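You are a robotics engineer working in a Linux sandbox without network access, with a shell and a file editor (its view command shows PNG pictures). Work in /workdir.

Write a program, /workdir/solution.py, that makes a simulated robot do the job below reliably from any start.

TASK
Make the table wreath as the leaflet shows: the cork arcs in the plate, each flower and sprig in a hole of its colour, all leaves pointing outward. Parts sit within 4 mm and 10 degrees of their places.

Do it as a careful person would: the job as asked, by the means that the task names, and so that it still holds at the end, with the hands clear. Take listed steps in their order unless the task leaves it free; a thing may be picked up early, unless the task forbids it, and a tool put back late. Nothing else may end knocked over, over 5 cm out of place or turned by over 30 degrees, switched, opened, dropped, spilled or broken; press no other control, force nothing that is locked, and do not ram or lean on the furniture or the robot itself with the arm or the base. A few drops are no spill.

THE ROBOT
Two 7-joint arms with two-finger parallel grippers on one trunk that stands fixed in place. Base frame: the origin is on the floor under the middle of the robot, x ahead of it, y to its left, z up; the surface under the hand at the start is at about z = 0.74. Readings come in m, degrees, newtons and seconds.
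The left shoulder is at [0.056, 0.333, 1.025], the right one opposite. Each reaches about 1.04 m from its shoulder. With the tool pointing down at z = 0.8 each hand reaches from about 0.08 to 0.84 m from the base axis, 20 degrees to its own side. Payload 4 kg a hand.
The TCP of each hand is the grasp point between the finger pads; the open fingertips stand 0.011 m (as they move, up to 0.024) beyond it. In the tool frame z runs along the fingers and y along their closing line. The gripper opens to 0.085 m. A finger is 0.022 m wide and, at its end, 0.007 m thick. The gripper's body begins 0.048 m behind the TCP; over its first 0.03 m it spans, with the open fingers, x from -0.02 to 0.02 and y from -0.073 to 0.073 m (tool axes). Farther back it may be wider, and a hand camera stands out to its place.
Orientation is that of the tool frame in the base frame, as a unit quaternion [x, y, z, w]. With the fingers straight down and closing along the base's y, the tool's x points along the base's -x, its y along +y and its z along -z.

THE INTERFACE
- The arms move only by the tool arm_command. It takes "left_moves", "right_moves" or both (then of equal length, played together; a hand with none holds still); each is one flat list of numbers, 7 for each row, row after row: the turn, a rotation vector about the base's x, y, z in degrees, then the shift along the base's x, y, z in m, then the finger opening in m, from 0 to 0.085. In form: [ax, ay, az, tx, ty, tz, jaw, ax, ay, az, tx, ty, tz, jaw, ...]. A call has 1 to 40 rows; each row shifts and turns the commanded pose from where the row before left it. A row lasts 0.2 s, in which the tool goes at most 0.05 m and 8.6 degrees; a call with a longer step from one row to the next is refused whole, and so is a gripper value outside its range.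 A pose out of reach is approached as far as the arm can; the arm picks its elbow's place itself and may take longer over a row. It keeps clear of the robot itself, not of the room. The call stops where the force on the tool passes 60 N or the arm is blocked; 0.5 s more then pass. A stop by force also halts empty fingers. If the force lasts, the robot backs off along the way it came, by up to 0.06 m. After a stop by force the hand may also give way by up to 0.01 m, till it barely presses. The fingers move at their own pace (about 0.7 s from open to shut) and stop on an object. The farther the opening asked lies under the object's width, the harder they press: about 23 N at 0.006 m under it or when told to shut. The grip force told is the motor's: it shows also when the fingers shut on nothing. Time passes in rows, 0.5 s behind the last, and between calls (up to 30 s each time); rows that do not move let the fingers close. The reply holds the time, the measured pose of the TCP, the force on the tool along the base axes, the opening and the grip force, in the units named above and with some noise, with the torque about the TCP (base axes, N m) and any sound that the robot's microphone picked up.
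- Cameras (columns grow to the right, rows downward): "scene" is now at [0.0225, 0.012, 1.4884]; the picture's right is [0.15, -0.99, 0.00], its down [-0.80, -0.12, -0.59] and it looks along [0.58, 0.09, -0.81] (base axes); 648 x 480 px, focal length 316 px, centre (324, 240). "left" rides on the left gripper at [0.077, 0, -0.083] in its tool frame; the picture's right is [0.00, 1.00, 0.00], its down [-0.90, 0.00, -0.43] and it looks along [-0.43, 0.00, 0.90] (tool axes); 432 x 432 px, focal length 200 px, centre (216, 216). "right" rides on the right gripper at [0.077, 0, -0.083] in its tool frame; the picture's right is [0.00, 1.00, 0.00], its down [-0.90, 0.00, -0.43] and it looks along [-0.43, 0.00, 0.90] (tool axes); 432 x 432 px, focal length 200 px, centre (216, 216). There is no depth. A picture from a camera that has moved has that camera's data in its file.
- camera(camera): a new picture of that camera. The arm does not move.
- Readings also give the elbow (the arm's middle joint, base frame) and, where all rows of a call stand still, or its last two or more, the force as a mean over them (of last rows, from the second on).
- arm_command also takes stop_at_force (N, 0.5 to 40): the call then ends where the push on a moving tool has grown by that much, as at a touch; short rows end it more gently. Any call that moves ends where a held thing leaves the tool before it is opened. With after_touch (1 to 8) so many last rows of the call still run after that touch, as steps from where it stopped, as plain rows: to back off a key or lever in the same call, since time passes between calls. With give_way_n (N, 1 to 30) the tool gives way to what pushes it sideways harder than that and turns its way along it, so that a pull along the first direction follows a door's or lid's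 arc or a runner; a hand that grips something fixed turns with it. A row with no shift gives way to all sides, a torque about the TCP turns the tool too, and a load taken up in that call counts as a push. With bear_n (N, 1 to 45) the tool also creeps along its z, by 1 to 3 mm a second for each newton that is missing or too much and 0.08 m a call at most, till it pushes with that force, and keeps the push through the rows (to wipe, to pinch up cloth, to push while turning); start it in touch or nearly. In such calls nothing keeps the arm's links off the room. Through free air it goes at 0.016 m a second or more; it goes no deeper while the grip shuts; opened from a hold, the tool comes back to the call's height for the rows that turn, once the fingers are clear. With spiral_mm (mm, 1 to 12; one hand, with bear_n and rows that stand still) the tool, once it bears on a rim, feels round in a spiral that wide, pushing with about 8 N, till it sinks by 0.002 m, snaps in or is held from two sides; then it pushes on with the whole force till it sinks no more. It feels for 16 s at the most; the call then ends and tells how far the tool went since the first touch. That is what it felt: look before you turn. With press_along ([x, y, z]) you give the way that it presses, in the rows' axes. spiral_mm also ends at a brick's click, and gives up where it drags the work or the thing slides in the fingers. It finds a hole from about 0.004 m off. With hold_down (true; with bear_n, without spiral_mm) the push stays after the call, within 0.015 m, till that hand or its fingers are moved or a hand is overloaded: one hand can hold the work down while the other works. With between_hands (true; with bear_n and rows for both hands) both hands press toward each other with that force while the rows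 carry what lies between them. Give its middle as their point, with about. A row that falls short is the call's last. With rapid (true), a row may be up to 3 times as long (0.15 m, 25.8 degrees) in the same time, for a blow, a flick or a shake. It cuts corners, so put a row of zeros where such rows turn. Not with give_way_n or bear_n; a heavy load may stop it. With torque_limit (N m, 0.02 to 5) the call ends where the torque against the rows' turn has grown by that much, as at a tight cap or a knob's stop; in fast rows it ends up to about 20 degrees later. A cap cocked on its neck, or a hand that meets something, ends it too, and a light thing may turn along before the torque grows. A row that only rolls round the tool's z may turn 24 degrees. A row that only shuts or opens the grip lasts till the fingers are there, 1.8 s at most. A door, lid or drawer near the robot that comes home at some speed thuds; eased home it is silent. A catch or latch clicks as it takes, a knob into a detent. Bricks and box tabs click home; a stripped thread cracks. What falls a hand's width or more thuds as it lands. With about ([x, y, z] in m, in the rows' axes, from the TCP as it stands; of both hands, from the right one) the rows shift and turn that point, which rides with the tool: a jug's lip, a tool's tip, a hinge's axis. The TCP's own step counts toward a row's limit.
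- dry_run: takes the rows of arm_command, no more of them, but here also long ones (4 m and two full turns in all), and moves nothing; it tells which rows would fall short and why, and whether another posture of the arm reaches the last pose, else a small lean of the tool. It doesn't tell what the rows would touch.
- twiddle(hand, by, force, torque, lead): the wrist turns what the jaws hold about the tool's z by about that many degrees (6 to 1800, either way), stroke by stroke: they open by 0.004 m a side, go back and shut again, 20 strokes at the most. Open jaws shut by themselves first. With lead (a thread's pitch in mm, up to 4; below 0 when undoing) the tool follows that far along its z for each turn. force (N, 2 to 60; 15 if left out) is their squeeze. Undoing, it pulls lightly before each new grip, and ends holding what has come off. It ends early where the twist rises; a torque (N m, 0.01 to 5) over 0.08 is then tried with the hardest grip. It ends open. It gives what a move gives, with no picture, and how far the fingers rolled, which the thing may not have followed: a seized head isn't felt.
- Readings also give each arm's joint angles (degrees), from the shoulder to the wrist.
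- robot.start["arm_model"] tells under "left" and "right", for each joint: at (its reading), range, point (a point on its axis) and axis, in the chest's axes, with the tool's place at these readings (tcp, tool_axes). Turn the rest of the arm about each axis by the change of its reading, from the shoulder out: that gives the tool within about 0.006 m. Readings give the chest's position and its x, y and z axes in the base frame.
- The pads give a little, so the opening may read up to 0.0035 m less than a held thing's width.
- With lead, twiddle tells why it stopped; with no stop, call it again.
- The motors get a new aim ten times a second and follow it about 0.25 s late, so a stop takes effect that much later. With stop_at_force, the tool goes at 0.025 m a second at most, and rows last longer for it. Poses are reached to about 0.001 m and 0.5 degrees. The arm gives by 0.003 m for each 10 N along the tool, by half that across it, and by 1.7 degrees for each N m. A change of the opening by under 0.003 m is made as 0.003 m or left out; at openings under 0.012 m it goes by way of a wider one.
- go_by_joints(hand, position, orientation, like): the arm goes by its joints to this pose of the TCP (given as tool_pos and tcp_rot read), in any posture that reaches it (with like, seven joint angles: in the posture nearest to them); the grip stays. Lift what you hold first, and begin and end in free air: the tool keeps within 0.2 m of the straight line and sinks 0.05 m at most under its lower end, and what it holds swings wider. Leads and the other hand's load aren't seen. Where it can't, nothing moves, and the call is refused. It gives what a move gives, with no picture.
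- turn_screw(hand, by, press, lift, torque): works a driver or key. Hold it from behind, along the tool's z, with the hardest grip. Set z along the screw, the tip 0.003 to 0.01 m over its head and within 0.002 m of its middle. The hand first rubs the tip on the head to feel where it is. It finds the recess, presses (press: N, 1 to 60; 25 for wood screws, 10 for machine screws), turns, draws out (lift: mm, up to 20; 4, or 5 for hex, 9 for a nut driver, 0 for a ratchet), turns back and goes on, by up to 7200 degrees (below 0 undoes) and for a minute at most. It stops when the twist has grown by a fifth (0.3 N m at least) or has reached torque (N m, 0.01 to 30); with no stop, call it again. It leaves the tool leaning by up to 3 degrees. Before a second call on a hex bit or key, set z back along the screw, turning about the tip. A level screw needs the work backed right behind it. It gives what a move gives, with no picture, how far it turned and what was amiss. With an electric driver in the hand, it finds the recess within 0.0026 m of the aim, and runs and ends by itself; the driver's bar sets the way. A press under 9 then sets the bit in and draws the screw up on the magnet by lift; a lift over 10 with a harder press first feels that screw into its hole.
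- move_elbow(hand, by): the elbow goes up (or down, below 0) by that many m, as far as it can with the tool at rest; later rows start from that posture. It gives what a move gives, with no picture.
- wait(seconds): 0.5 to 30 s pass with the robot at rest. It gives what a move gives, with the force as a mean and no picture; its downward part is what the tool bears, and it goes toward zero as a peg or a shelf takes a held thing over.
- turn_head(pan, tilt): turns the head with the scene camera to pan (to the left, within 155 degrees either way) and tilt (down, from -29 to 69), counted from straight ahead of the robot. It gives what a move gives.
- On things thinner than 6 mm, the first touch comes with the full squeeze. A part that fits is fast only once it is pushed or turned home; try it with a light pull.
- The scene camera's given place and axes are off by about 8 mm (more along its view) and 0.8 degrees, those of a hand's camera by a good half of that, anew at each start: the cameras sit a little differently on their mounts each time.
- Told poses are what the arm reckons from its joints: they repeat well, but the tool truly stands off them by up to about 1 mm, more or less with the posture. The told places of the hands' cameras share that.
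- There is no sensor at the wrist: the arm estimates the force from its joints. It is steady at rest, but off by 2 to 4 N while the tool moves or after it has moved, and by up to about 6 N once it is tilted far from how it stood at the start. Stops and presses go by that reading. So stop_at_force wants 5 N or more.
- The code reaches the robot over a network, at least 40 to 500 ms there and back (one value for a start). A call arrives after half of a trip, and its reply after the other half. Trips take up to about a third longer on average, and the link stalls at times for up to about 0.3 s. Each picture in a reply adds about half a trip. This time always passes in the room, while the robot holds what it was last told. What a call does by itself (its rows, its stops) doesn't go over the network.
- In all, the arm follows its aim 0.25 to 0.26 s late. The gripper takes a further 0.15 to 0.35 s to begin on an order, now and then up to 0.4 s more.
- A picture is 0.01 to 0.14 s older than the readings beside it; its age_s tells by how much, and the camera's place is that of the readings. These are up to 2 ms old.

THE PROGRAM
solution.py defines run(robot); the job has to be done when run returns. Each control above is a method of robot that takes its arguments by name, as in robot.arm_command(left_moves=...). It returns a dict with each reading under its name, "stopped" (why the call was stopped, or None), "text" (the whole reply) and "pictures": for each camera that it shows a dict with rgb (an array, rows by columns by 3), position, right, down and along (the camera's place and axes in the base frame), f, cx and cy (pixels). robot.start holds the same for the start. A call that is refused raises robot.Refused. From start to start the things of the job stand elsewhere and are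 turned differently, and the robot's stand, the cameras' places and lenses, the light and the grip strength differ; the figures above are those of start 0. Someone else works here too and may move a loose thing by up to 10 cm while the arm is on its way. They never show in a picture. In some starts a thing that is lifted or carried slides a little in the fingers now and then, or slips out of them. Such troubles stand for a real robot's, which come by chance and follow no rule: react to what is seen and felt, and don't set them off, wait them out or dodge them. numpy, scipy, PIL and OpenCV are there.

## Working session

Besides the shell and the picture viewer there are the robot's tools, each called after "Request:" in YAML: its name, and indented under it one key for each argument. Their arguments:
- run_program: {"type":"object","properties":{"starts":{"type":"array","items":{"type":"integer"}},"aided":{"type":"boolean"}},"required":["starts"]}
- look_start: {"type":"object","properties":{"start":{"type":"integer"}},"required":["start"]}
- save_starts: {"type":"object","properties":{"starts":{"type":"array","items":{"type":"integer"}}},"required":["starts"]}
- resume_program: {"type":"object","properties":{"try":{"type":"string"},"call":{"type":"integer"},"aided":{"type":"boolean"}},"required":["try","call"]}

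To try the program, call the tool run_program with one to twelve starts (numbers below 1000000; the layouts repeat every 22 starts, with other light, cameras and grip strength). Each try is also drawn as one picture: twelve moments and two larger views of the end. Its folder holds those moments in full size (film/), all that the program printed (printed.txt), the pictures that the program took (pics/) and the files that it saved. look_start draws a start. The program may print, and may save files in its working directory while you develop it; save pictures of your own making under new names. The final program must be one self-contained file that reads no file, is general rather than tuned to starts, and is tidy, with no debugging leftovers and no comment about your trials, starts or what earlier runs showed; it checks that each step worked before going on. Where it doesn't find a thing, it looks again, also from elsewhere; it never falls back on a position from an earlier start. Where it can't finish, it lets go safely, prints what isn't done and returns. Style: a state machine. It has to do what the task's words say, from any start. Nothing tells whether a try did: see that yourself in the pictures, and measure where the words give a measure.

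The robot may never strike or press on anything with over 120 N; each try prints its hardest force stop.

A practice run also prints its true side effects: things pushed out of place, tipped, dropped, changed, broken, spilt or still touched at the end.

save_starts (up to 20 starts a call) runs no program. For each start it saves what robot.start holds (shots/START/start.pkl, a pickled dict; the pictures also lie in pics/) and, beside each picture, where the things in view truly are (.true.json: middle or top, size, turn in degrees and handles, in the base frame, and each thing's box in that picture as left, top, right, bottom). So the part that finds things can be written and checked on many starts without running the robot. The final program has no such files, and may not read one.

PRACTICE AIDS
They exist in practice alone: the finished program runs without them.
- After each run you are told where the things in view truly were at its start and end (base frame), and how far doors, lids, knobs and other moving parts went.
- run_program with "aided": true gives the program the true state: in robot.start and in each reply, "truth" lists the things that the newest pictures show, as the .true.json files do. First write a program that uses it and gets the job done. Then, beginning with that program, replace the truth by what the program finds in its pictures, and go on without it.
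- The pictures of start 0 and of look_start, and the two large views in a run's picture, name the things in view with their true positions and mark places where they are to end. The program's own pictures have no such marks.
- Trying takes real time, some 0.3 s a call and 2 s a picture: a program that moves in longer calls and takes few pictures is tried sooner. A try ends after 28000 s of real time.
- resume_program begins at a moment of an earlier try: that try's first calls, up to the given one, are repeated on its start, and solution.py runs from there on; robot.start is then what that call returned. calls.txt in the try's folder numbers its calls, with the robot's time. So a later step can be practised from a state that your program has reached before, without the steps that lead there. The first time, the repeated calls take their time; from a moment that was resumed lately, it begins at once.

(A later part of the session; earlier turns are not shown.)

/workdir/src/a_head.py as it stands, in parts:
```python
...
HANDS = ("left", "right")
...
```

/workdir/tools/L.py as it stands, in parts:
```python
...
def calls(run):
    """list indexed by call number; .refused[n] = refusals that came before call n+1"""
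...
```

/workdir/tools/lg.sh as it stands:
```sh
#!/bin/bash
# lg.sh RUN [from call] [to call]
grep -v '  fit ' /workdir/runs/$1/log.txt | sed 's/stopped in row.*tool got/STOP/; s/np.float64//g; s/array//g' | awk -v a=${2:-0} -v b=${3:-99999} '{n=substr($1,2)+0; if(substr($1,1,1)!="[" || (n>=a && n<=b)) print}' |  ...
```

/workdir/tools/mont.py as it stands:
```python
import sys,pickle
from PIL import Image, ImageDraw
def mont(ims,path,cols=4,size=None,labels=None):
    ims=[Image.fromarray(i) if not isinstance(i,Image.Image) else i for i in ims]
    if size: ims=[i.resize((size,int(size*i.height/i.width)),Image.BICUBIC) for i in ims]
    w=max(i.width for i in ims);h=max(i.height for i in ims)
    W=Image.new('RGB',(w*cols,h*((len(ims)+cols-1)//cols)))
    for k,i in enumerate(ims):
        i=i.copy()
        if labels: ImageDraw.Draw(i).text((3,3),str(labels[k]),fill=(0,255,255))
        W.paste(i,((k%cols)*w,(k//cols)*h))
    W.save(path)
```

```bash
cd /workdir; cat > tmp/gf.py <<'E'
import sys,re; sys.path.insert(0,'tools')
from L import *
C=calls('014_start5')
print(C[706][2].keys()); print(C[706][2]['text'])
for run in ['013_start0','014_start3','014_start5']:
    C=calls(run)
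    for i,(n,kw,o) in enumerate(C):
        if isinstance(o,dict) and n!='camera' and i:
            t=[l for l in o['text'].split('\n') if re.search('sound|heard|micro|crack|crush|thud|click',l,re.I)]
            if t: print(run,i,t)
    print(run,sorted({(round(o[h+'_opening']*1000,1),round(o[h+'_grasp_force'])) for n,kw,o in C if isinstance(o,dict) and 'left_opening' in o for h in HANDS if o[h+'_grasp_force']>3 and (o[h+'_opening']>0.041 or o[h+'_opening']<0.028)}))
E
python3 tmp/gf.py | cut -c1-900;  W=170 tools/lg.sh 014_start5 | grep -v 'shift\|File\|^  \|\] [a-z_]*$' | grep -v examine | cut -c1-140 | head -150
```

```text
dict_keys(['stopped', 'text', 't', 'left_tool_pos', 'left_tcp_rot', 'left_wrist_force', 'left_mean force', 'left_wrist_torque', 'left_opening', 'left_grasp_force', 'left_joint angles', 'left_elbow', 'right_tool_pos', 'right_tcp_rot', 'right_wrist_force', 'right_mean force', 'right_wrist_torque', 'right_opening', 'right_grasp_force', 'right_joint angles', 'right_elbow', "left joints allow a turn about the tool's z of", 'chest position', 'chest axes', 'head pan, tilt', 'heard', 'truth', 'pictures'])
t: 1695.2
left_tool_pos: [0.3915, 0.3338, 0.7932]
left_tcp_rot: [1.0, 0.014, -0.001, 0.0]
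left_wrist_force: [0.7, -0.8, 1.2]
left_mean force: [0.9, -0.71, 0.82]
left_wrist_torque: [0.31, 0.06, -0.1]
left_opening: 0.0359
left_grasp_force: 38.5
left_joint angles: [-23.4, 33.8, -30.6, 126.2, 36.0, 28.8, -36.9]
left_elbow: [0.2701, 0.4279, 1.3761]
right_tool_pos: [0.3397, -0.5, 0.9994]
right_tcp_rot: [0.866, -0.5, 0.0, -0.002]
right_wrist_force: [1.1, 0.0, 2.7]
right_mean force: [1.06, 0.0, 2.64]
right_wrist_torque: [0.3, 0.01, 0.03]
right_opening: 0.0853
right_grasp_force: 0.0
right_joint angles: [-50.5, 6.8, -20.9, 108.9, 2.4, 64.7, -31.3]
right_elbow: [0.0859, -0.371, 1.443]
left joints allow a turn about the tool's z of: [250.0, -240.0]
chest position: [-0.0001, 0.0, 1.0249]
chest axes: [[1.0, 0.0, 0.0], [0.0, 1.0, 0.0], [0.0, 0.0, 1.0]]
head pan, tilt: [11.0, 66.1]
heard: crack
[32 t73 r55]   survey [0.4161 0.1323] 0.20000000000000284 4 2 [9, 4, 4]
[32 t73 r58]   arc plan [0.2, 1.2, 0.5, 0.5]
[40 t114 r74]   gripped arc 0.0429 [ 0.5  0.1 -0.5]
[43 t118 r78]   arc in hand [-0.6 -1.5  2. ] [-0.1  0.2 -0.7] plate [0.4159 0.132 ] 0.6000000000000015
[49 t126 r82]   arc over -2.0 None
[53 t131 r85]   arc seated [ 0.2 -1.1  0.3 -1.1]
[53 t131 r86]   arc plan [1.2, 0.5, 0.5]
[60 t145 r92]   gripped arc 0.0429 [-0.3 -0.3 -0.3]
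[63 t149 r95]   arc in hand [-0.7 -1.2  1.8] [-0.1  0.3  0. ] plate [0.4155 0.1315] 0.6000000000000016
[68 t156 r99]   arc over -1.6 None
[72 t161 r102]   arc seated [-0.5 -0.4  0.6 -0.4]
[72 t161 r104]   arc plan [0.6, 0.8]
[83 t183 r114]   gripped arc 0.0429 [ 0.7 -0.7 -0.1]
[86 t189 r117]   arc in hand [ 1.2 -0.4  1.3] [-0.  -0.1 -0.8] plate [0.4146 0.1333] 1.1881092246926135
[90 t195 r121]   arc over -1.3 None
[94 t200 r124]   arc seated [ 0.7 -0.9  0.6 -0.9]
[94 t200 r125]   arc plan [0.8]
[101 t214 r131]   gripped arc 0.0429 [-0.2  0.4  0.1]
[104 t225 r139]   arc in hand [ 0.1 -1.2  1.7] [ 0.   0.2 -0.1] plate [0.4161 0.1343] 1.2080151066397373
[110 t232 r145]   arc over -1.6 None
[114 t237 r148]   arc seated [ 0.  -0.9  0.3 -0.9]
[138 t307 r182]   wreath [0.4159 0.1322] 1.4742397723350575 [(([ 0.13,  0.04,  0.01,  0.02, -0.05, -0.05, -0.01]), ([-2.2, -6.2,  1.2])), ((
[143 t319 r194]   pick right leaf 50 4.4 access [0.] [ -4.  51. -37.  73.  24.  67.  41.]
[146 t330 r197]   part sprig [ 0.5744 -0.1231  0.7492] 80 [486.68   0.71   0.08 308.93] [-0.   0.2 -0.5] [-3.1  1.5  0.7]
[153 t339 r201]   gripped leaf 0.0039 [-0.3  0.2 -0.2]
[154 t341 r207]   handover crown 0 0.8 0.2 [-18.  43. -38. 100. -26.  53.  -6.] [-17.  43. -46.  94. -20.  50. -71.]
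[159 t356 r217]   held [0.54 0.08] mid [ 22.5 -17.5  35.9] moved [ 0.2  0.4 -0.9] [0.5 2.4 0.6]
[163 t364 r221]   gripped crown 0.0172 [0.4 0.1 0.5]
[172 t382 r233]   held [0.36 0.11] mid [-1.  -0.3 16.6] moved [-0.8 -0.5  0.5] [ 1.3  1.5 -0.9]
[175 t390 r238]   rings (0, 2) 11 5 [0.4 0. ] [0.3 0.1]
[178 t395 r242]   over 0.2 None slide 0.0 lateral [-0.5  0.5 -0.2]
[187 t412 r252]   pick left leaf -50 4.6 access [0.] [ 37.  44. -42.  91.  29.  51.  72.]
[191 t425 r258]   part sprig [ 0.2492 -0.1391  0.7483] 90 [499.18   0.7    0.08 303.86] [-0.2 -0.  -0. ] [-0.7  0.2 -0.5]
[198 t434 r261]   gripped leaf 0.0036 [-0.9  0.3 -0.7]
[199 t436 r267]   handover crown 0 0.7 0.2 [ -7.  43. -35.  98. -30.  49. -10.] [-15.  37. -27.  96. -34.  61. -22.]
[204 t452 r277]   held [0.49 0.09] mid [27.1 17.6 30.4] moved [ 4.4 -0.5 -7. ] [-0.1 12.8  0.2]
[205 t456 r285]   handover crown 0 0.7 0.2 [ -6.  43. -35.  99. -30.  47.  -9.] [-21.  38. -34.  98. -31.  58. -11.]
[210 t468 r294]   held [0.51 0.08] mid [25.9 17.2 34.4] moved [-1.2 -0.4  4.1] [ 0.6 -9.9 -0.6]
[214 t474 r298]   gripped crown 0.0177 [0.5 0.6 0.4]
[223 t493 r316]   held [0.4  0.05] mid [ 1.6 -0.  18.9] moved [1.6 0.3 2.4] [-1.  -3.  17.7]
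[226 t502 r323]   rings (2, 2) 12 5 [-0.4 -0.3] [-0.4 -0.3]
[232 t509 r331]   over -0.4 None slide 0.0 lateral [-0.5  0.2  0.4]
[240 t522 r345]   pick left crown 0 0.7 access [0.] [ 40.  57. -28.  56.  22.  67.  11.]
[244 t537 r353]   part sprig [ 0.4578 -0.1971  0.7874] 5 [1380.58    0.7     0.03 1178.89] [-0.5 -0.2 -0.4] [ 0.1  0.2 -0.5]
[248 t543 r358]   gripped crown 0.0177 [0.1 0.3 0. ]
[258 t566 r385]   held [0.42 0.08] mid [ 0.2  0.3 16.7] moved [0.4 0.6 0.2] [ 1.8 -2.9  0.5]
[258 t566 r385] trying another way: no clear way for the right hand
[258 t566 r386] trying another way: no clear way for the right hand
[258 t566 r386] trying another way: no clear way for the right hand
[263 t580 r398]   rings (1, 0) 10 4 [-0.   0.3] [-0.   0.3]
[269 t588 r406]   over 0.9 STOP slide 0.0 lateral [ 0.1  0.  -0.9]
[278 t604 r428] fetch_part: no way to take the sprig
[283 t618 r447]   pick right stem 150 9.7 access [3.] [ -7.  30. -42. 122.  58.  46.  -7.]
[286 t634 r453]   part sprig [ 0.47   -0.2688  0.7634] 152 [569.59   0.62   0.16 796.19] [ 2.7 -0.1  3.7] [ 0.3 -3.  -6.3]
[286 t634 r454] fetch_part: the sprig does not lie as it seemed to
[291 t644 r461] fetch_part: the sprig is not where it was
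[295 t653 r471]   pick left leaf 50 4.9 access [0.] [ 54.  62. -30.  46.  32.  72.  44.]
[299 t667 r480]   part sprig [ 0.3921 -0.3195  0.7495] 78 [366.68   0.62   0.11 324.85] [-0.5  0.1 -0.1] [-0.4  0.3 -0.6]
[303 t674 r485]   gripped leaf 0.0036 [ 0.2 -0.2 -0.2]
[304 t676 r493]   handover crown 0 1.0 0.2 [  6.  32. -45. 104.  34.  34. 103.] [-32.  55. -41.  97. -35.  61. -78.]
[305 t686 r499]   STOPPED go_by_joints stopped (left hand): the held thing left the tool; the commanded pose is now the measured 
[305 t686 r499] hand_over: the left arm found no way
[338 t757 r576]   survey [0.4163 0.1326] 1.4211637086374123 0 2 [5, 4, 4]
[343 t800 r596] fetch_part: no way to take the sprig
[348 t818 r606]   pick left leaf 50 4.7 access [0.] [ 23.  52. -39.  73.  31.  59.  99.]
[352 t830 r611]   part sprig [ 0.4776 -0.1268  0.7503] 78 [443.46   0.67   0.11 289.92] [-0.1 -0.2 -0.6] [ 0.4  0.  -0. ]
[359 t840 r616]   gripped leaf 0.0036 [-0.4  0.   0.7]
[360 t842 r625]   handover crown 0 1.0 0.2 [  6.  32. -45. 104.  35.  34. 103.] [-31.  55. -40.  96. -35.  61. -79.]
[365 t859 r637]   held [0.54 0.09] mid [ 23.8 -16.6  35.6] moved [ 1.3  0.8 -0.4] [-0.4  1.8  1.8]
[369 t867 r641]   gripped crown 0.0172 [-0.2  0.2  0.3]
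[378 t893 r660]   held [0.39 0.07] mid [-0.4 -0.1 17.7] moved [-0.1 -0.2  1. ] [-0.9 -0.3  0.4]
[381 t900 r665]   rings (3, 0) 10 4 [-0.3 -0.8] [-0.3 -0.8]
[386 t906 r671]   over -0.7 None slide 0.0 lateral [-0.4  0.3  0.7]
[397 t931 r689] fetch_part: the sprig is not where it was
[404 t954 r705]   pick right crown 0 0.7 access [0.] [-19.  32. -36. 111.  19.  42.  79.]
[407 t964 r709]   part sprig [ 0.4578 -0.2517  0.7873] 5 [1566.15    0.74    0.01 1201.  ] [-0.1  0.2 -0.2] [-0.1 -0.2  0.1]
[411 t971 r713]   gripped crown 0.0172 [ 0.4  0.2 -0.1]
[418 t986 r725]   held [0.4  0.13] mid [ 0.2  0.2 22.4] moved [ 0.1 -0.1  5.6] [ 0.   0.2 -0.8]
[421 t994 r731]   rings (3, 2) 8 4 [-0.3  0.7] [-0.4  0.6]
[427 t1000 r736]   over 20.5 STOP slide 1.5 lateral [ -0.   -0.4 -20.5]
[427 t1000 r736] plant: the sprig did not go into its hole
[436 t1022 r753]   held [0.43 0.1 ] mid [ 1.   0.1 24.2] moved [ 0.8 -0.1  1.7] [-1.1  1.1 -0. ]
[440 t1034 r761]   rings (3, 2) 7 4 [ 0.4 -0.2] [ 0.3 -0.2]
[446 t1041 r768]   over -0.0 None slide 0.0 lateral [ 0.3 -0.4  0. ]
[456 t1060 r783]   pick right leaf 50 4.8 access [0.] [-13.  40. -26.  91.  20.  60. -92.]
[459 t1066 r789]   part sprig [ 0.4926 -0.3053  0.7497] 78 [216.66   0.55   0.17 214.55] [ 0.2  0.  -0.1] [ 0.3 -0.3  0.2]
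[463 t1073 r792]   gripped leaf 0.0036 [ 0.3 -0.3 -0.7]
[464 t1075 r800]   handover crown 0 0.9 0.3 [ -1.  24. -46. 116.  30.  27.  77.] [ -8.  61. -32.  70. -31.  81. -21.]
[469 t1097 r816]   held [0.43 0.06] mid [-21.   17.3  37. ] moved [ 0.7  0.1 -0.2] [ 0.  -0.9  0.6]
[473 t1104 r822]   gripped crown 0.0172 [ 0.2 -0.2 -0.1]
[483 t1128 r843]   held [0.37 0.13] mid [-3.1 -0.1 16.6] moved [-3.3 -0.3 -0.2] [1.6 1.8 1.1]
[486 t1135 r848]   rings (0, 0) 7 3 [-0.  -0.2] [ 0.2 -0. ]
[490 t1141 r854]   over 0.5 STOP slide 0.0 lateral [-0.4  0.3 -0.5]
[502 t1163 r872]   pick left leaf 50 5.1 access [0.] [ 62.  53. -30.  66.  32.  65.  10.]
[506 t1178 r880]   part sprig [ 0.2547 -0.2952  0.7504] 79 [444.77   0.69   0.11 289.52] [-0.4  0.2 -0.1] [ 0.   0.1 -0.6]
[510 t1185 r885]   gripped leaf 0.0036 [ 0.3  0.2 -0.2]
[511 t1187 r895]   handover crown 0 1.2 0.4 [  6.  32. -45. 104.  34.  34. 103.] [-31.  55. -41.  97. -35.  61. -79.]
[516 t1208 r909]   held [0.54 0.1 ] mid [ 22.9 -16.8  37.4] moved [1.1 0.8 0.6] [-0.1  0.4  1.3]
[520 t1215 r915]   gripped crown 0.0172 [-0.2  0.4  0.4]
[530 t1246 r937]   held [0.37 0.08] mid [-1.3  0.1 16.7] moved [-0.8 -0.  -0.1] [0.4 2.1 0.1]
[533 t1253 r943]   rings (2, 0) 7 4 [-0.7  1. ] [-0.9  0.1]
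[536 t1258 r947]   over -0.0 None slide 1.5 lateral [ 0.2 -0.6  0. ]
[540 t1263 r951] fetch_part: no loose sprig is known
[571 t1331 r1007]   survey [0.4162 0.1328] 1.6308817008855634 0 2 [3, 6, 4]
[575 t1356 r1021] fetch_part: no way to take the sprig
[580 t1372 r1035] fetch_part: no way to take the sprig
[584 t1383 r1046] fetch_part: the sprig is not where it was
[589 t1399 r1059]   pick left stem 120 11.8 access [4.4] [ 61.  50. -39. 115.  71.  88.  22.]
[593 t1416 r1068]   part sprig [0.3441 0.041  0.7671] 169 [ 65.73   0.54   0.36 630.89] [-7.3  4.5 -2. ] [-6.2 -7.7  2.6]
[593 t1416 r1069] fetch_part: the sprig does not lie as it seemed to
[598 t1432 r1085] fetch_part: no way to take the sprig
[604 t1455 r1101] fetch_part: no way to take the sprig
[610 t1475 r1114]   pick right leaf 50 4.7 access [0.] [ -3.  50. -22.  69.  24.  62.  29.]
[613 t1484 r1121]   part sprig [ 0.6763 -0.3058  0.7492] 79 [246.84   0.58   0.17 213.05] [ 0.2 -0.  -0.4] [ 0.3 -0.5 -0.1]
[620 t1493 r1126]   gripped leaf 0.0036 [ 0.3  0.2 -0.1]
[621 t1495 r1132]   handover crown 0 0.9 0.4 [ -1.  24. -46. 116.  30.  27.  76.] [ -8.  60. -32.  70. -31.  81. -21.]
[626 t1508 r1144]   held [0.42 0.06] mid [-23.6  17.3  36. ] moved [-2.  -0.6 -0.6] [ 0.2 -2.5  0.9]
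[630 t1516 r1150]   gripped crown 0.0172 [ 0.4 -0.3  0. ]
[640 t1541 r1174]   held [0.38 0.1 ] mid [-0.5 -0.3 17.1] moved [-0.7 -0.7  0.4] [1.4 1.2 0.3]
[643 t1549 r1183]   rings (1, 2) 6 3 [-0.3 -0.7] [-0.3 -0.7]
[649 t1557 r1190]   over 0.2 STOP slide 1.5 lateral [ 0.2 -0.5 -0.2]
[673 t1613 r1231]   gripped crown 0.0177 [ 0.3 -0.2 -0.2]
[699 t1677 r1284]   pick left crown 0 0.5 access [0.] [-31.  26. -40. 123.  27.  39. -28.]
[702 t1688 r1290]   part rose [0.3906 0.3336 0.7786] 0 [632.21   0.87   0.01   0.  ] [ 0.4 -0.2  0.2] [-0.  0. -0.]
[706 t1695 r1294]   gripped crown 0.0359 [-0.1  0.4 -0.7]
[713 t1712 r1308]   held [0.7  0.02] mid [-0.2 -0.1 14.2] moved [-0.1  0.3 -0.2] [2.3 0.8 0.9]
[716 t1720 r1315]   rings (0, 1) 7 2 [ 0.4 -0.4] [ 0.5 -0.4]
[722 t1728 r1323]   over 0.0 None slide 0.0 lateral [-0.2  0.1 -0. ]
[730 t1740 r1334]   pick left crown -15 1.2 access [0.2] [-35.  28. -40. 123.  21.  52. -20.]
[733 t1746 r1338]   part rose [0.2974 0.3523 0.7779] 0 [567.8    0.84   0.02   0.  ] [ 0.1 -0.  -0.2] [0. 0. 0.]
[737 t1753 r1342]   gripped crown 0.0343 [ 0.   0.3 -0.8]
[744 t1772 r1359]   held [0.71 0.03] mid [ 0.8  0.1 15.1] moved [0.5 0.4 0.6] [-1.4 -1.6 -0.2]
[747 t1780 r1367]   rings (1, 1) 5 3 [-0.1 -0.2] [-0.7  0.2]
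[753 t1787 r1375]   over 0.3 None slide 0.0 lateral [-0.6  0.1 -0.3]
[761 t1802 r1388]   pick left crown -15 1.1 access [0.2] [-64.  27. -32. 121.  18.  53. -12.]
[764 t1808 r1392]   part rose [0.2479 0.5042 0.7787] 0 [591.09   0.86   0.01   0.  ] [0.6 0.1 0.3] [-0.  0. -0.]
[771 t1817 r1398]   gripped crown 0.0356 [0.1 0.7 0.4]
[779 t1836 r1416]   held [0.65 0.02] mid [-1.  -0.1 14.8] moved [-1.3  0.4  1.6] [ 2.  -0.  -1.8]
[782 t1845 r1424]   rings (2, 1) 5 2 [-0.2  0.3] [-0.5 -0. ]
[788 t1852 r1432]   over -0.4 None slide 0.0 lateral [ 0.4 -0.3  0.4]
[796 t1867 r1444]   pick left crown 0 1.4 access [0.9] [-37.  51. -30.  71.  25.  65. -24.]
[799 t1873 r1448]   part rose [0.5975 0.5557 0.7784] 0 [637.72   0.88   0.     0.  ] [0.2 0.  0.2] [0. 0. 0.]
[803 t1880 r1451]   gripped crown 0.0369 [-0.2 -0.3 -0.6]
[810 t1895 r1463]   held [0.71 0.02] mid [-0.9 -0.1 14.2] moved [-0.6 -0.2 -0. ] [ 3.  -1.   3.4]
[813 t1902 r1468]   rings (3, 1) 4 2 [-0.1 -1.3] [-0.2 -1.4]
[819 t1908 r1473]   over 18.7 STOP slide 0.0 lateral [ -0.6  -0.1 -18.7]
[819 t1908 r1473] plant: the rose did not go into its hole
[826 t1923 r1487]   held [0.78 0.02] mid [-0.7 -0.1 14.4] moved [0.2 0.  0.2] [-0.9  0.8 -6.6]
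[829 t1931 r1492]   rings (3, 1) 4 2 [-0.3 -0.3] [-0.5 -1.1]
[835 t1938 r1500]   over -0.0 None slide 0.0 lateral [-0.4  0.4  0. ]Traceback (most recent call last):
  File "/workdir/tmp/gf.py", line 9, in <module>
    t=[l for l in o['text'].split('\n') if re.search('sound|heard|micro|crack|crush|thud|click',l,re.I)]
                  ~^^^^^^^^
KeyError: 'text'
```

```bash
cd /workdir; cat > tmp/gf.py <<'E'
import sys,re; sys.path.insert(0,'tools')
from L import *
for run in ['013_start0','014_start3','014_start5']:
    C=calls(run)
    for i,(n,kw,o) in enumerate(C):
        if isinstance(o,dict) and o.get('heard'): print(run,i,o['heard'],[(round(o[h+'_opening']*1000,1),o[h+'_grasp_force']) for h in HANDS if o[h+'_grasp_force']>3])
    d={}
    for n,kw,o in C:
        if isinstance(o,dict) and 'left_opening' in o:
            for h in HANDS:
                if o[h+'_grasp_force']>3 and (o[h+'_opening']>0.041 or o[h+'_opening']<0.028): d.setdefault(round(o[h+'_opening']*1000,1),[]).append(o[h+'_grasp_force'])
    print(run,{k:round(np.mean(v)) for k,v in sorted(d.items())})
E
python3 tmp/gf.py | cut -c1-500; cat exp/lib.py | head -60; cat tools/build.sh
```

```text
013_start0 {}
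014_start3 557 crack [(36.5, 29.1)]
014_start3 718 crack [(33.6, 28.5)]
014_start3 757 crack [(32.4, 28.4)]
014_start3 {0.0: 21, 3.6: 25, 4.1: 25, 17.3: 29, 17.5: 29, 42.7: 29, 43.2: 29}
014_start5 305 thud [(0.0, 27.9)]
014_start5 706 crack [(35.9, 38.5)]
014_start5 737 crack [(34.3, 34.0)]
014_start5 771 crack [(35.6, 38.9)]
014_start5 851 crack [(32.0, 38.7)]
014_start5 899 crack [(32.5, 38.7)]
014_start5 929 crack [(33.3, 38.8)]
014_start5 963 crack [(31.7, 39.2)]
014_start5 {0.0: 28, 3.6: 34, 3.9: 35, 17.2: 39, 17.7: 39, 42.9: 39}
import pickle,time
np.set_printoptions(precision=4,suppress=True,linewidth=170)
MOUNT=np.array([[0,-0.9026,-0.4305,0.0768],[1,0,0,0],[0,-0.4305,0.9026,-0.0833],[0,0,0,1.]])
def tipz(w): return 0.0242-(0.057-np.sqrt(0.057**2-((w-0.013)/2)**2))
class XB:
    def __init__(s,robot):
        s.r=robot; s.last=robot.start; s.jaw={h:0.085 for h in HANDS}; s.log=[]
        s.arm={h:Arm(robot.start['arm_model'][h],pose(robot.start['chest position'])) for h in HANDS}
    def tcp(s,h): return pose(s.last[h+'_tool_pos'],Rotation.from_quat(s.last[h+'_tcp_rot']).as_matrix())
    def rep(s,h,T,tag):
        d,r=difference(T,s.tcp(h)); o=s.last
        extra=[l for l in o['text'].split('\n') if not any(l.startswith(k) for k in('t:','left','right','chest','head'))]
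        print(tag,h,'t',o['t'],'at',o[h+'_tool_pos'],'err',np.round(d*1e3,1),round(length(r),1),o['stopped'],'F',o[h+'_wrist_force'],'op',o[h+'_opening'],o[h+'_grasp_force'],'J',np.round(o[h+'_joint angles']).astype(int),extra)
    def line(s,h,T=None,jaw=None,step=0.03,astep=8,extra=0,tag='line',**kw):
        T=s.tcp(h) if T is None else T
        if jaw is not None: s.jaw[h]=jaw
        d,rv=difference(s.tcp(h),T); n=int(max(1,np.ceil(length(d)/step),np.ceil(length(rv)/astep)))
        rows=[[*(rv/n),*(d/n),s.jaw[h]]]*n+[[0,0,0,0,0,0,s.jaw[h]]]*extra
        for i in range(0,len(rows),40): s.last=s.r.arm_command(**{h+'_moves':[float(x) for r in rows[i:i+40] for x in r]},**kw)
        s.rep(h,T,tag)
    def by(s,h,d,**kw): s.line(h,shifted(s.tcp(h),np.array(d)),**kw)
    def grip(s,h,w): s.line(h,jaw=w,extra=2,tag='grip')
    def swing(s,h,T):
        q,c=s.arm[h].solve(T); print('  plan',q[0].round(),c)
        try:
            s.last=s.r.go_by_joints(hand=h,position=[float(x) for x in T[:3,3]],orientation=[float(x) for x in Rotation.from_matrix(T[:3,:3]).as_quat()],like=[float(x) for x in q[0]]); s.rep(h,T,'swing')
        except s.r.Refused as e: print('REFUSED',e); s.line(h,T)
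    def shot(s,c,tag=''):
        o=s.r.camera(camera=c); s.log.append((tag,c,o,{k:v for k,v in s.last.items() if k!='pictures'})); pickle.dump(s.log,open('log.pkl','wb')); return o
    def truth(s,name):
        o=s.log[-1][2]; print('   truth',[(t['centre'],t['yaw'],t['tilt']) for t in o.get('truth',[]) if name in t['name']])
def look_from(target,dist,az,el,roll=0):
    along=heading(az)*np.cos(np.radians(el))-Z*np.sin(np.radians(el)); right=heading(az+90)
    R=np.stack([right,np.cross(along,right),along],1); R=turn(along,roll)@R
    return pose(np.array(target)-along*dist,R)@inverse(MOUNT)
#!/bin/bash
# build.sh dev ["python statements: _LIMIT=..; _RESUME=('run',call); _STOP='expr'"] | build.sh (final: DEV lines stripped)
cd /workdir
if [ "$1" = dev ]; then cat src/[a-z]_*.py exp/rec.py > solution.py; [ -n "$2" ] && echo "$2" >> solution.py
else cat src/[a-z]_*.py | grep -v '# DEV$' > solution.py; fi
python3 -m py_compile solution.py && wc -l solution.py
```

```bash
cd /workdir; cat src/h_plan.py src/g_travel.py
```

```text
# ---------------------------------------------------------------- choosing grasps

# `tool` is the tool's pose in the thing's frame; `width` is the opening read in the grip, `wide` the one before it.
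Grasp = namedtuple("Grasp", "family tool width wide lean cost")
Held = namedtuple("Held", "hand kind grasp pose")  # `pose` is the thing's pose in the tool frame; an arc has no kind
Move = namedtuple("Move", "hand grasp target posture")

HOVER = 0.05  # of a stem's tip over its hole
HANDOVER_COST = 4.0


def make_grasp(family, point, depth, approach, closing, width, spare, lean, cost):
    """The grasp whose fingertips reach `depth` beyond the point."""
    tool = pose(point + (depth - tip_reach(width)) * unit(approach), frame(approach, closing))
    return Grasp(family, tool, width, width + spare, lean, cost)


def part_grasps(kind):
    """Grasps by the crown, which can plant a part, and by the leaf or the stem, which lead to a handover."""
    grasps = []
    for closing in heading(np.arange(0, 360, 30.0) + 15 * kind.leafy):
        for lean in (0, -15, 15, -30, 30) + (() if kind.leafy else (-45, 45, -65, 65, -90, 90)):
            grasp = make_grasp("crown", kind.middle, (7.5 if kind.leafy else 9) * MM, turn(closing, lean) @ -Z, closing,
                               kind.width, 0.013, lean, (min(abs(lean), 45) / 28) ** 2)
            hides_hole = kind.leafy and grasp.tool[0, 0] > 0.5
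            grasps.append(grasp._replace(cost=grasp.cost + 1.0 * hides_hole + 0.4 * kind.leafy * abs(closing[0])))
        for lean in (-78, 78, -95, 95, -120, 120, -150, 150, 180):
            point, depth = (6 * MM * Z, 4 * MM) if abs(lean) < 100 else (5 * MM * Z, (abs(lean) / 15 - 3) * MM)
            grasps.append(make_grasp("stem", point, depth, turn(closing, lean) @ -Z, closing, 5 * MM, 0.013, lean,
                                     0.5 + 1.5 * kind.leafy))
    blade = turn(Y, -7.8)
    for angle, side, depth in itertools.product(range(-100, 101, 25) if kind.leafy else (), (-1, 1), (6, -5)):
        grasps.append(make_grasp("leaf", np.array([31, 0, 25.6]) * MM, depth * MM, blade @ -heading(angle),
                                 side * blade[:, 2], 3.5 * MM, 0.017, angle, 0.7 * (depth < 0)))
    gripped = {"crown": ~kind.green | (length(kind.balls[:, :2]) < MM), "leaf": kind.on_leaf,
               "stem": kind.balls[:, 2] < 0.019}
    return [grasp for grasp in grasps
            if clearance(grasp.tool, sweep(grasp), kind.balls[~gripped[grasp.family]]) > 0.5 * MM]


def arc_grasps():
    return [make_grasp("arc", ARC_MIDDLE[0] * heading(angle), (11 - abs(lean) / 8) * MM,
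                       turn(heading(angle), lean) @ -Z, side * heading(angle), 0.0431, 0.014, lean,
                       (angle / 18) ** 2 + (lean / 20) ** 2)
            for angle in (0, -14, 14, -30, 30) for lean in (0, -15, 15, -30, 30) for side in (-1, 1)]


def sweep(grasp):
    return gripper_boxes(grasp.wide, grasp.width)


def arc_balls():
    bend = heading(np.linspace(-40, 40, 9))
    return np.array([(*(radius * way)[:2], -0.012, 0.013) for radius in (0.083, 0.105) for way in bend])


def drawn_back(T, by):
    return T @ pose(-by * Z)


def above(T, boxes):
    """Where a hand waits before it comes down to T."""
    near = drawn_back(T, 0.035)
    return shifted(near, max(FLIGHT + 0.012 - headroom(near, boxes), 0) * Z)


def tightness(gap, least, ample):
    return np.inf if gap < least else 4 * max(0.0, 1 - gap / ample) ** 2


GRASPS = {kind: part_grasps(kind) for kind in KINDS}
ARC_GRASPS = arc_grasps()


class Planner:
    """Chooses hands, grasps and holes by what the arms reach with ease and the fingers have room for."""

    def __init__(self, rig, bench, pilot):
        self.hands, self.bench, self.pilot = list(rig.hands.values()), bench, pilot
        self.tables, self.failed = {}, []

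    @property
    def station(self):
        """The place beside the plate over which parts are handed over and looked at."""
        x, y = self.bench.plate[:2, 3]
        return np.array([np.clip(x, 0.46, 0.53), y - np.copysign(0.17, y), TABLE + 0.15])

    def hand_for(self, place):
        return max(self.hands, key=lambda hand: hand.side * (place[1] - self.bench.plate[1, 3] / 3))

    def access(self, thing, grasps, obstacles, least):
        """For each grasp of a thing on the table, how hard it is for the fingers to get there."""
        costs = np.full(len(grasps), np.inf)
        for k, grasp in enumerate(grasps):
            T, boxes = thing @ grasp.tool, sweep(grasp)
            slant = angle_between(T[:3, 2], -Z)
            if slant < 58 and headroom(T, boxes) > 1.2 * MM:
                gap = min(clearance(drawn_back(T, back), boxes, obstacles, 6 * MM) for back in (0, 0.017, 0.035))
                shifts_and_spins = (difference(T, tried) for tried in self.failed)
                tried = sum(length(shift) < 0.012 and length(spin) < 25 for shift, spin in shifts_and_spins)
                costs[k] = (tightness(gap, least, 6 * MM) + tightness(headroom(T, boxes), 0, 5 * MM)
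                            + (slant / 35) ** 2 + 3 * tried)
        return costs

    def reach(self, hand, thing, grasps, costs):
        """Adds the arm's strain to the costs of the grasps, and gives the postures to wait in."""
        costs, postures = costs.copy(), np.zeros((len(grasps), 7))
        chosen = np.flatnonzero(np.isfinite(costs))
        if len(chosen):
            targets = np.array([thing @ grasps[k].tool for k in chosen])
            waits = np.array([above(T, sweep(grasps[k])) for T, k in zip(targets, chosen)])
            postures[chosen], strain = hand.arm.solve(waits)
            lower = hand.arm.refine(targets, postures[chosen], relax=False)[1]
            leaflet = np.array([clearance(T, sweep(grasps[k]), self.bench.leaflet) for T, k in zip(waits, chosen)])
            costs[chosen] += 0.6 * np.maximum(strain, lower) + np.where(leaflet > 0.008, 0, np.inf)
        return costs, postures

    def choose(self, thing, grasps, access, sequel):
        """The best way to take a thing, given what each grasp leads to for each hand, and its cost."""
        best = (np.inf, None)
        for hand in self.hands:
            costs, postures = self.reach(hand, thing, grasps, access + sequel(hand))
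            costs += np.abs(postures - hand.joints).max(1) / 400
            k = costs.argmin()
            if costs[k] < best[0]:
                best = (costs[k], Move(hand, grasps[k], thing @ grasps[k].tool, postures[k]))
        return best

    def seating_costs(self, hand, slot, tools):
        """How hard it is to set an arc into a quarter of the plate, for tool poses in the arc's frame."""
        targets = self.bench.slot(slot) @ np.asarray(tools)
        strain = hand.arm.solve([shifted(T, 0.075 * Z) for T in targets])[1]
        obstacles = self.bench.obstacles(apply(self.bench.slot(slot), ARC_MIDDLE))
        gaps = [clearance(T, gripper_boxes(0.053), obstacles) for T in targets]
        return 0.6 * strain + np.array([tightness(gap, 0.0, 4 * MM) for gap in gaps])

    def arc_move(self, arcs, slots, least):
        """The best of these arcs to fetch next, the quarter for it, and the way to take it."""
        tools, own = [grasp.tool for grasp in ARC_GRASPS], np.array([grasp.cost for grasp in ARC_GRASPS])
        seating = {hand: np.array([self.seating_costs(hand, slot, tools) for slot in slots]) for hand in self.hands}
        plans = []
        for arc in arcs:
            access = self.access(arc, ARC_GRASPS, self.bench.obstacles(apply(arc, ARC_MIDDLE), but=arc), least)
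            plans.append(self.choose(arc, ARC_GRASPS, access + own, lambda hand: seating[hand].min(0)) + (arc,))
        cost, move, arc = min(plans, key=lambda plan: plan[0])
        print("  arc plan", [round(plan[0], 1) for plan in plans])  # DEV
        if move is None:
            raise Setback("no way to take an arc")
        return arc, slots[seating[move.hand][:, [grasp is move.grasp for grasp in ARC_GRASPS]].argmin()], move

    def planting_costs(self, hand, kind, hole, targets):
        """How hard these tool poses are for setting a part into the hole, with its neighbours in theirs."""
        bench = self.bench
        earlier = [Part(other, bench.seat(near)).balls for other in KINDS[:KINDS.index(kind) + 1]
                   for near in bench.holes(other) if near != hole]
        obstacles = np.concatenate([bench.obstacles(bench.mouth(hole), but=bench.planted.get(hole)), *earlier])
        boxes = gripper_boxes(kind.width + 0.009, kind.width)
        costs = 0.6 * hand.arm.solve([shifted(T, (HOVER + HOLE_DEPTH) * Z) for T in targets])[1]
        for k in np.flatnonzero(np.isfinite(costs)):
            costs[k] += tightness(clearance(targets[k], boxes, obstacles, 8 * MM), MM, 8 * MM)
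        return costs

    def planting_table(self, hand, kind, hole):
        """For each grasp, the cost of planting with it in that hole."""
        key = (hand.name, hole, *np.round(self.bench.mouth(hole) / 0.02))
        if key not in self.tables:
            grasps, costs = GRASPS[kind], np.full(len(GRASPS[kind]), np.inf)
            usable = [k for k, grasp in enumerate(grasps) if grasp.family == "crown" and abs(grasp.lean) <= 45]
            targets = [self.bench.seat(hole) @ grasps[k].tool for k in usable]
            costs[usable] = self.planting_costs(hand, kind, hole, targets)
            if not kind.leafy:
                leans = np.array([grasps[k].lean for k in usable])
                costs[usable] = [costs[usable][leans == lean].min() for lean in leans]
            self.tables[key] = costs + [grasp.cost for grasp in grasps]
        return self.tables[key]

    def courtesy(self, hand, kind):
        """For each free hole, a cost that leaves to the other hand those that it reaches well."""
        holes = self.bench.free_holes(kind)
        others = np.array([min(self.planting_table(hand.other, kind, hole).min(), 5.0) for hole in holes])
        return dict(zip(holes, 0.6 * (others.max() - others)))

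    def prospects(self, hand, kind):
        """For each grasp, the cost of getting from there to a planted part, with handovers where needed."""
        direct = {one: np.min([self.planting_table(one, kind, hole) + cost
                               for hole, cost in self.courtesy(one, kind).items()], 0) for one in self.hands}
        back_again = 2 * HANDOVER_COST + direct[hand].min()
        across = HANDOVER_COST + direct[hand.other].min()
        return np.array([min(cost, back_again + 1, across + 2 * HANDOVER_COST) if grasp.family == "crown"
                         else min(across, back_again) + grasp.cost for grasp, cost in zip(GRASPS[kind], direct[hand])])

    def part_move(self, part, least):
        grasps = GRASPS[part.kind]
        access = self.access(part.pose, grasps, self.bench.obstacles(part.middle, but=part), least)
        cost, move = self.choose(part.pose, grasps, access, lambda hand: self.prospects(hand, part.kind))
        if move is None:
            raise Setback(f"no way to take the {part.kind.name}")
        print("  pick", move.hand.name, move.grasp.family, move.grasp.lean, round(cost, 1), "access", access[[g is move.grasp for g in grasps]].round(1), move.posture.round())  # DEV
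        return move

    def adjusting_move(self, hole):
        """The way to take a planted part by its crown, so as to set it right."""
        part = self.bench.planted[hole]
        grasps = [grasp for grasp in GRASPS[part.kind] if grasp.family == "crown" and abs(grasp.lean) <= 30]
        access = self.access(part.pose, grasps, self.bench.obstacles(part.middle, but=part), -MM)
        targets = [self.bench.seat(hole) @ grasp.tool for grasp in grasps]
        move = self.choose(part.pose, grasps, access + [grasp.cost for grasp in grasps],
                           lambda hand: self.planting_costs(hand, part.kind, hole, targets))[1]
        if move is None:
            raise Setback(f"no way to set the {part.kind.name} right")
        return move

    def planting(self, held):
        """The hole for a held part and the part's pose in it, or None where this hold reaches none."""
        if held.grasp.family != "crown":
            return None
        best = (8 + HANDOVER_COST, None)
        for hole, courtesy in self.courtesy(held.hand, held.kind).items():
            seats = [self.bench.seat(hole) @ pose(axes=turn(Z, yaw))
                     for yaw in range(0, 360, 360 if held.kind.leafy else 20)]
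            costs = self.planting_costs(held.hand, held.kind, hole, [seat @ inverse(held.pose) for seat in seats])
            if costs.min() + courtesy < best[0]:
                best = (costs.min() + courtesy, (hole, seats[costs.argmin()]))
        return best[1]

    def handover(self, held):
        """The giver's posture at the station, and the way in which the other hand takes the part there."""
        giver, taker, grasps = held.hand, held.hand.other, GRASPS[held.kind]
        spun = held.pose if held.kind.leafy else pose(held.pose[:3, 3], frame(held.pose[:3, 2], Y))
        fingers = moved_balls(inverse(spun), box_edges(gripper_boxes(held.grasp.width + 0.008)))
        costs = self.prospects(taker, held.kind)
        for k in np.flatnonzero(np.isfinite(costs)):
            gap = min(clearance(drawn_back(grasps[k].tool, back), sweep(grasps[k]), fingers, 6 * MM)
                      for back in (0, 0.02, 0.045))
            costs[k] += tightness(gap, 0.3 * MM, 6 * MM)
        takes = [k for k in np.argsort(costs)[:24] if costs[k] < costs.min() + 2 * HANDOVER_COST + 2]
        gives = []
        for aside, pitch, roll in itertools.product((-20, 10, 40), (0, 22, 45, 68), range(0, 360, 30)):
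            axes = turn(Z, -giver.side * (90 - aside)) @ turn(Y, pitch) @ frame(X, Y) @ turn(Z, roll)
            middle = self.station + (0.04 if pitch < 30 else 0) * Z
            gives.append(pose(middle - axes @ apply(spun, held.kind.middle), axes))
        postures, strains = giver.arm.solve(gives)
        easy = unit([0.3, -taker.side, -1])
        pairs = [(0.6 * strains[g] + costs[k], g, k, gives[g] @ spun @ grasps[k].tool)
                 for g in np.flatnonzero(np.isfinite(strains)) for k in takes
                 if self.pilot.room(giver, gives[g], self.bench.leaflet) >= 0]
        pairs = sorted(pairs, key=lambda pair: pair[0] + (angle_between(pair[3][:3, 2], easy) / 35) ** 2)[:250]
        pairs = [pair for pair in pairs if headroom(pair[3], sweep(grasps[pair[2]])) > FLIGHT
                 and clearance(pair[3], sweep(grasps[pair[2]]), self.bench.leaflet) > 0.015]
        if pairs:
            waits, strains = taker.arm.solve([drawn_back(pair[3], 0.075) for pair in pairs])
            strains = np.maximum(strains, taker.arm.refine(np.array([pair[3] for pair in pairs]), waits, False)[1])
            totals = 0.6 * strains + [pair[0] for pair in pairs]
            if np.isfinite(totals.min()):
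                _, g, k, target = pairs[totals.argmin()]
                print("  handover", grasps[k].family, grasps[k].lean, totals.min().round(1), costs[k].round(1), postures[g].round(), waits[totals.argmin()].round())  # DEV
                return postures[g], spun, Move(taker, grasps[k], target, waits[totals.argmin()])
        raise Setback("no way to hand the part over")

# ---------------------------------------------------------------- moving about over the table

FLIGHT = 0.078  # the height over the table above which nothing on it stands, bar the leaflet


def camera_pose(target, distance, azimuth, elevation, lift=10.0):
    """The tool pose whose camera sees the target from there, `lift` degrees above the picture's middle."""
    ray = heading(azimuth) * np.cos(np.radians(elevation)) - Z * np.sin(np.radians(elevation))
    right = heading(azimuth + 90.0)
    axes = turn(right, -lift) @ np.stack([right, np.cross(ray, right), ray], 1)
    return pose(target - distance * ray, axes) @ inverse(CAMERA_MOUNT)


class Pilot:
    """Takes the hands from place to place, clear of the things on the table, the leaflet and each other."""

    def __init__(self, bench):
        self.bench = bench
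        self.resting = set()

    def hazards(self, hand):
        other = hand.other
        return np.concatenate([self.bench.leaflet, moved_balls(other.tool, np.concatenate(
            [box_edges(other.boxes), other.load]))])

    @staticmethod
    def room(hand, T, hazards):
        """How much room a hand on its way has to spare at the pose T."""
        boxes, load = hand.boxes, moved_balls(T, hand.load)
        spare = min(headroom(T, boxes) - FLIGHT, clearance(T, boxes, hazards, 0.05) - 0.012)
        if len(load):
            gaps = cKDTree(hazards[:, :3]).query(load[:, :3])[0] - load[:, 3]
            spare = min(spare, (load[:, 2] - load[:, 3]).min() - TABLE - FLIGHT, gaps.min() - 0.025)
        return spare

    def travel(self, hand, q, detours=3):
        self.resting.discard(hand.name)
        hazards = self.hazards(hand)
        way = np.linspace(hand.joints, q, 17)
        tools = hand.arm.forward(way)[0]
        spare = np.array([self.room(hand, T, hazards) for T in tools])
        worst = spare.argmin()
        if spare[worst] > min(0, spare[0], spare[-1]) - 4 * MM:
            return hand.swing(q)
        ways_out = unit([Z, Z - X, Z + hand.side * Y, hand.side * Y, -X])
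        aside = np.array([shifted(tools[worst], far * out) for far in (0.04, 0.08, 0.13, 0.2) for out in ways_out])
        for T, via, strain in zip(aside, *hand.arm.refine(aside, np.tile(way[worst], (len(aside), 1)), relax=False)):
            if detours and np.isfinite(strain) and self.room(hand, T, hazards) > 0.02:
                self.travel(hand, via, detours - 1)
                return self.travel(hand, q, detours - 1)
        raise Setback(f"no clear way for the {hand.name} hand")

    def options(self, hand, targets, costs):
        """The targets that the hand can go to, cheapest first, as (number, posture)."""
        q, strain = hand.arm.solve(targets)
        total = strain + np.abs(q - hand.joints).max(1) / 120 + costs
        hazards = self.hazards(hand)
        return ((k, q[k]) for k in np.argsort(total)
                if np.isfinite(total[k]) and self.room(hand, targets[k], hazards) >= 0)

    def go(self, hand, targets, costs=0.0):
        """Goes to the easiest of the targets and tells which one that was."""
        for k, q in itertools.islice(self.options(hand, np.array(targets), costs), 4):
            try:
                self.travel(hand, q)
                return k
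            except Setback as setback:
                print("trying another way:", setback)
        raise Setback(f"the {hand.name} hand can't get there")

    def rise(self, hand, back=0.0):
        """Draws a hand back along its fingers, and then straight up till it and its load are over all things."""
        T = hand.tool @ pose(-back * Z)
        load = moved_balls(T, hand.load)
        lowest = min([headroom(T, hand.boxes), *(load[:, 2] - load[:, 3] - TABLE)])
        if back or lowest < FLIGHT:
            hand.line(T, shifted(T, max(FLIGHT + 4 * MM - lowest, 0) * Z), step=0.02)

    def rest(self, hand):
        """Takes a hand out of the way, to its own side."""
        if hand.name not in self.resting:
            self.go(hand, [pose((0.34, hand.side * 0.5, 1.0), turn(Z, yaw) @ DOWN) for yaw in range(0, 360, 30)])
            self.resting.add(hand.name)

    def aim_camera(self, hand, target, distance, elevation, azimuth_cost, lift=10.0):
        """Turns the hand's camera on the target, and tells the azimuth that it looks along."""
        if hand.jaw < OPEN and not len(hand.load):
            hand.grip(OPEN)
        choices = [(azimuth, elevation + more, distance * farther,
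                    azimuth_cost(azimuth) + abs(more) / 8 + 6 * (farther - 1))
                   for azimuth in range(-180, 180, 20) for more in (0, -14, 14) for farther in (1, 1.25)]
        targets = [camera_pose(target, far, azimuth, high, lift) for azimuth, high, far, _ in choices]
        k = self.go(hand, targets, np.array([choice[3] for choice in choices]))
        return choices[k][0]

    def look(self, hand):
        view = hand.rig.look(hand.name)
        view.blank(self.bench.leaflet)
        return view

    def look_along(self, hand, target, distance, elevation, azimuth):
        self.aim_camera(hand, target, distance, elevation, lambda a: abs(wrap(a - azimuth)) / 12, lift=14.0)
        return hand.rig.look(hand.name)

    def look_round(self, hand, target, distance, elevation, count=2):
        """Views of the target from sides that lie well apart."""
        views, taken = [], []
        for _ in range(count):
            taken.append(self.aim_camera(hand, target, distance, elevation,
                                         lambda a: sum(max(0, 95 - abs(wrap(a - b))) / 6 for b in taken)))
            views.append(self.look(hand))
        return views
```

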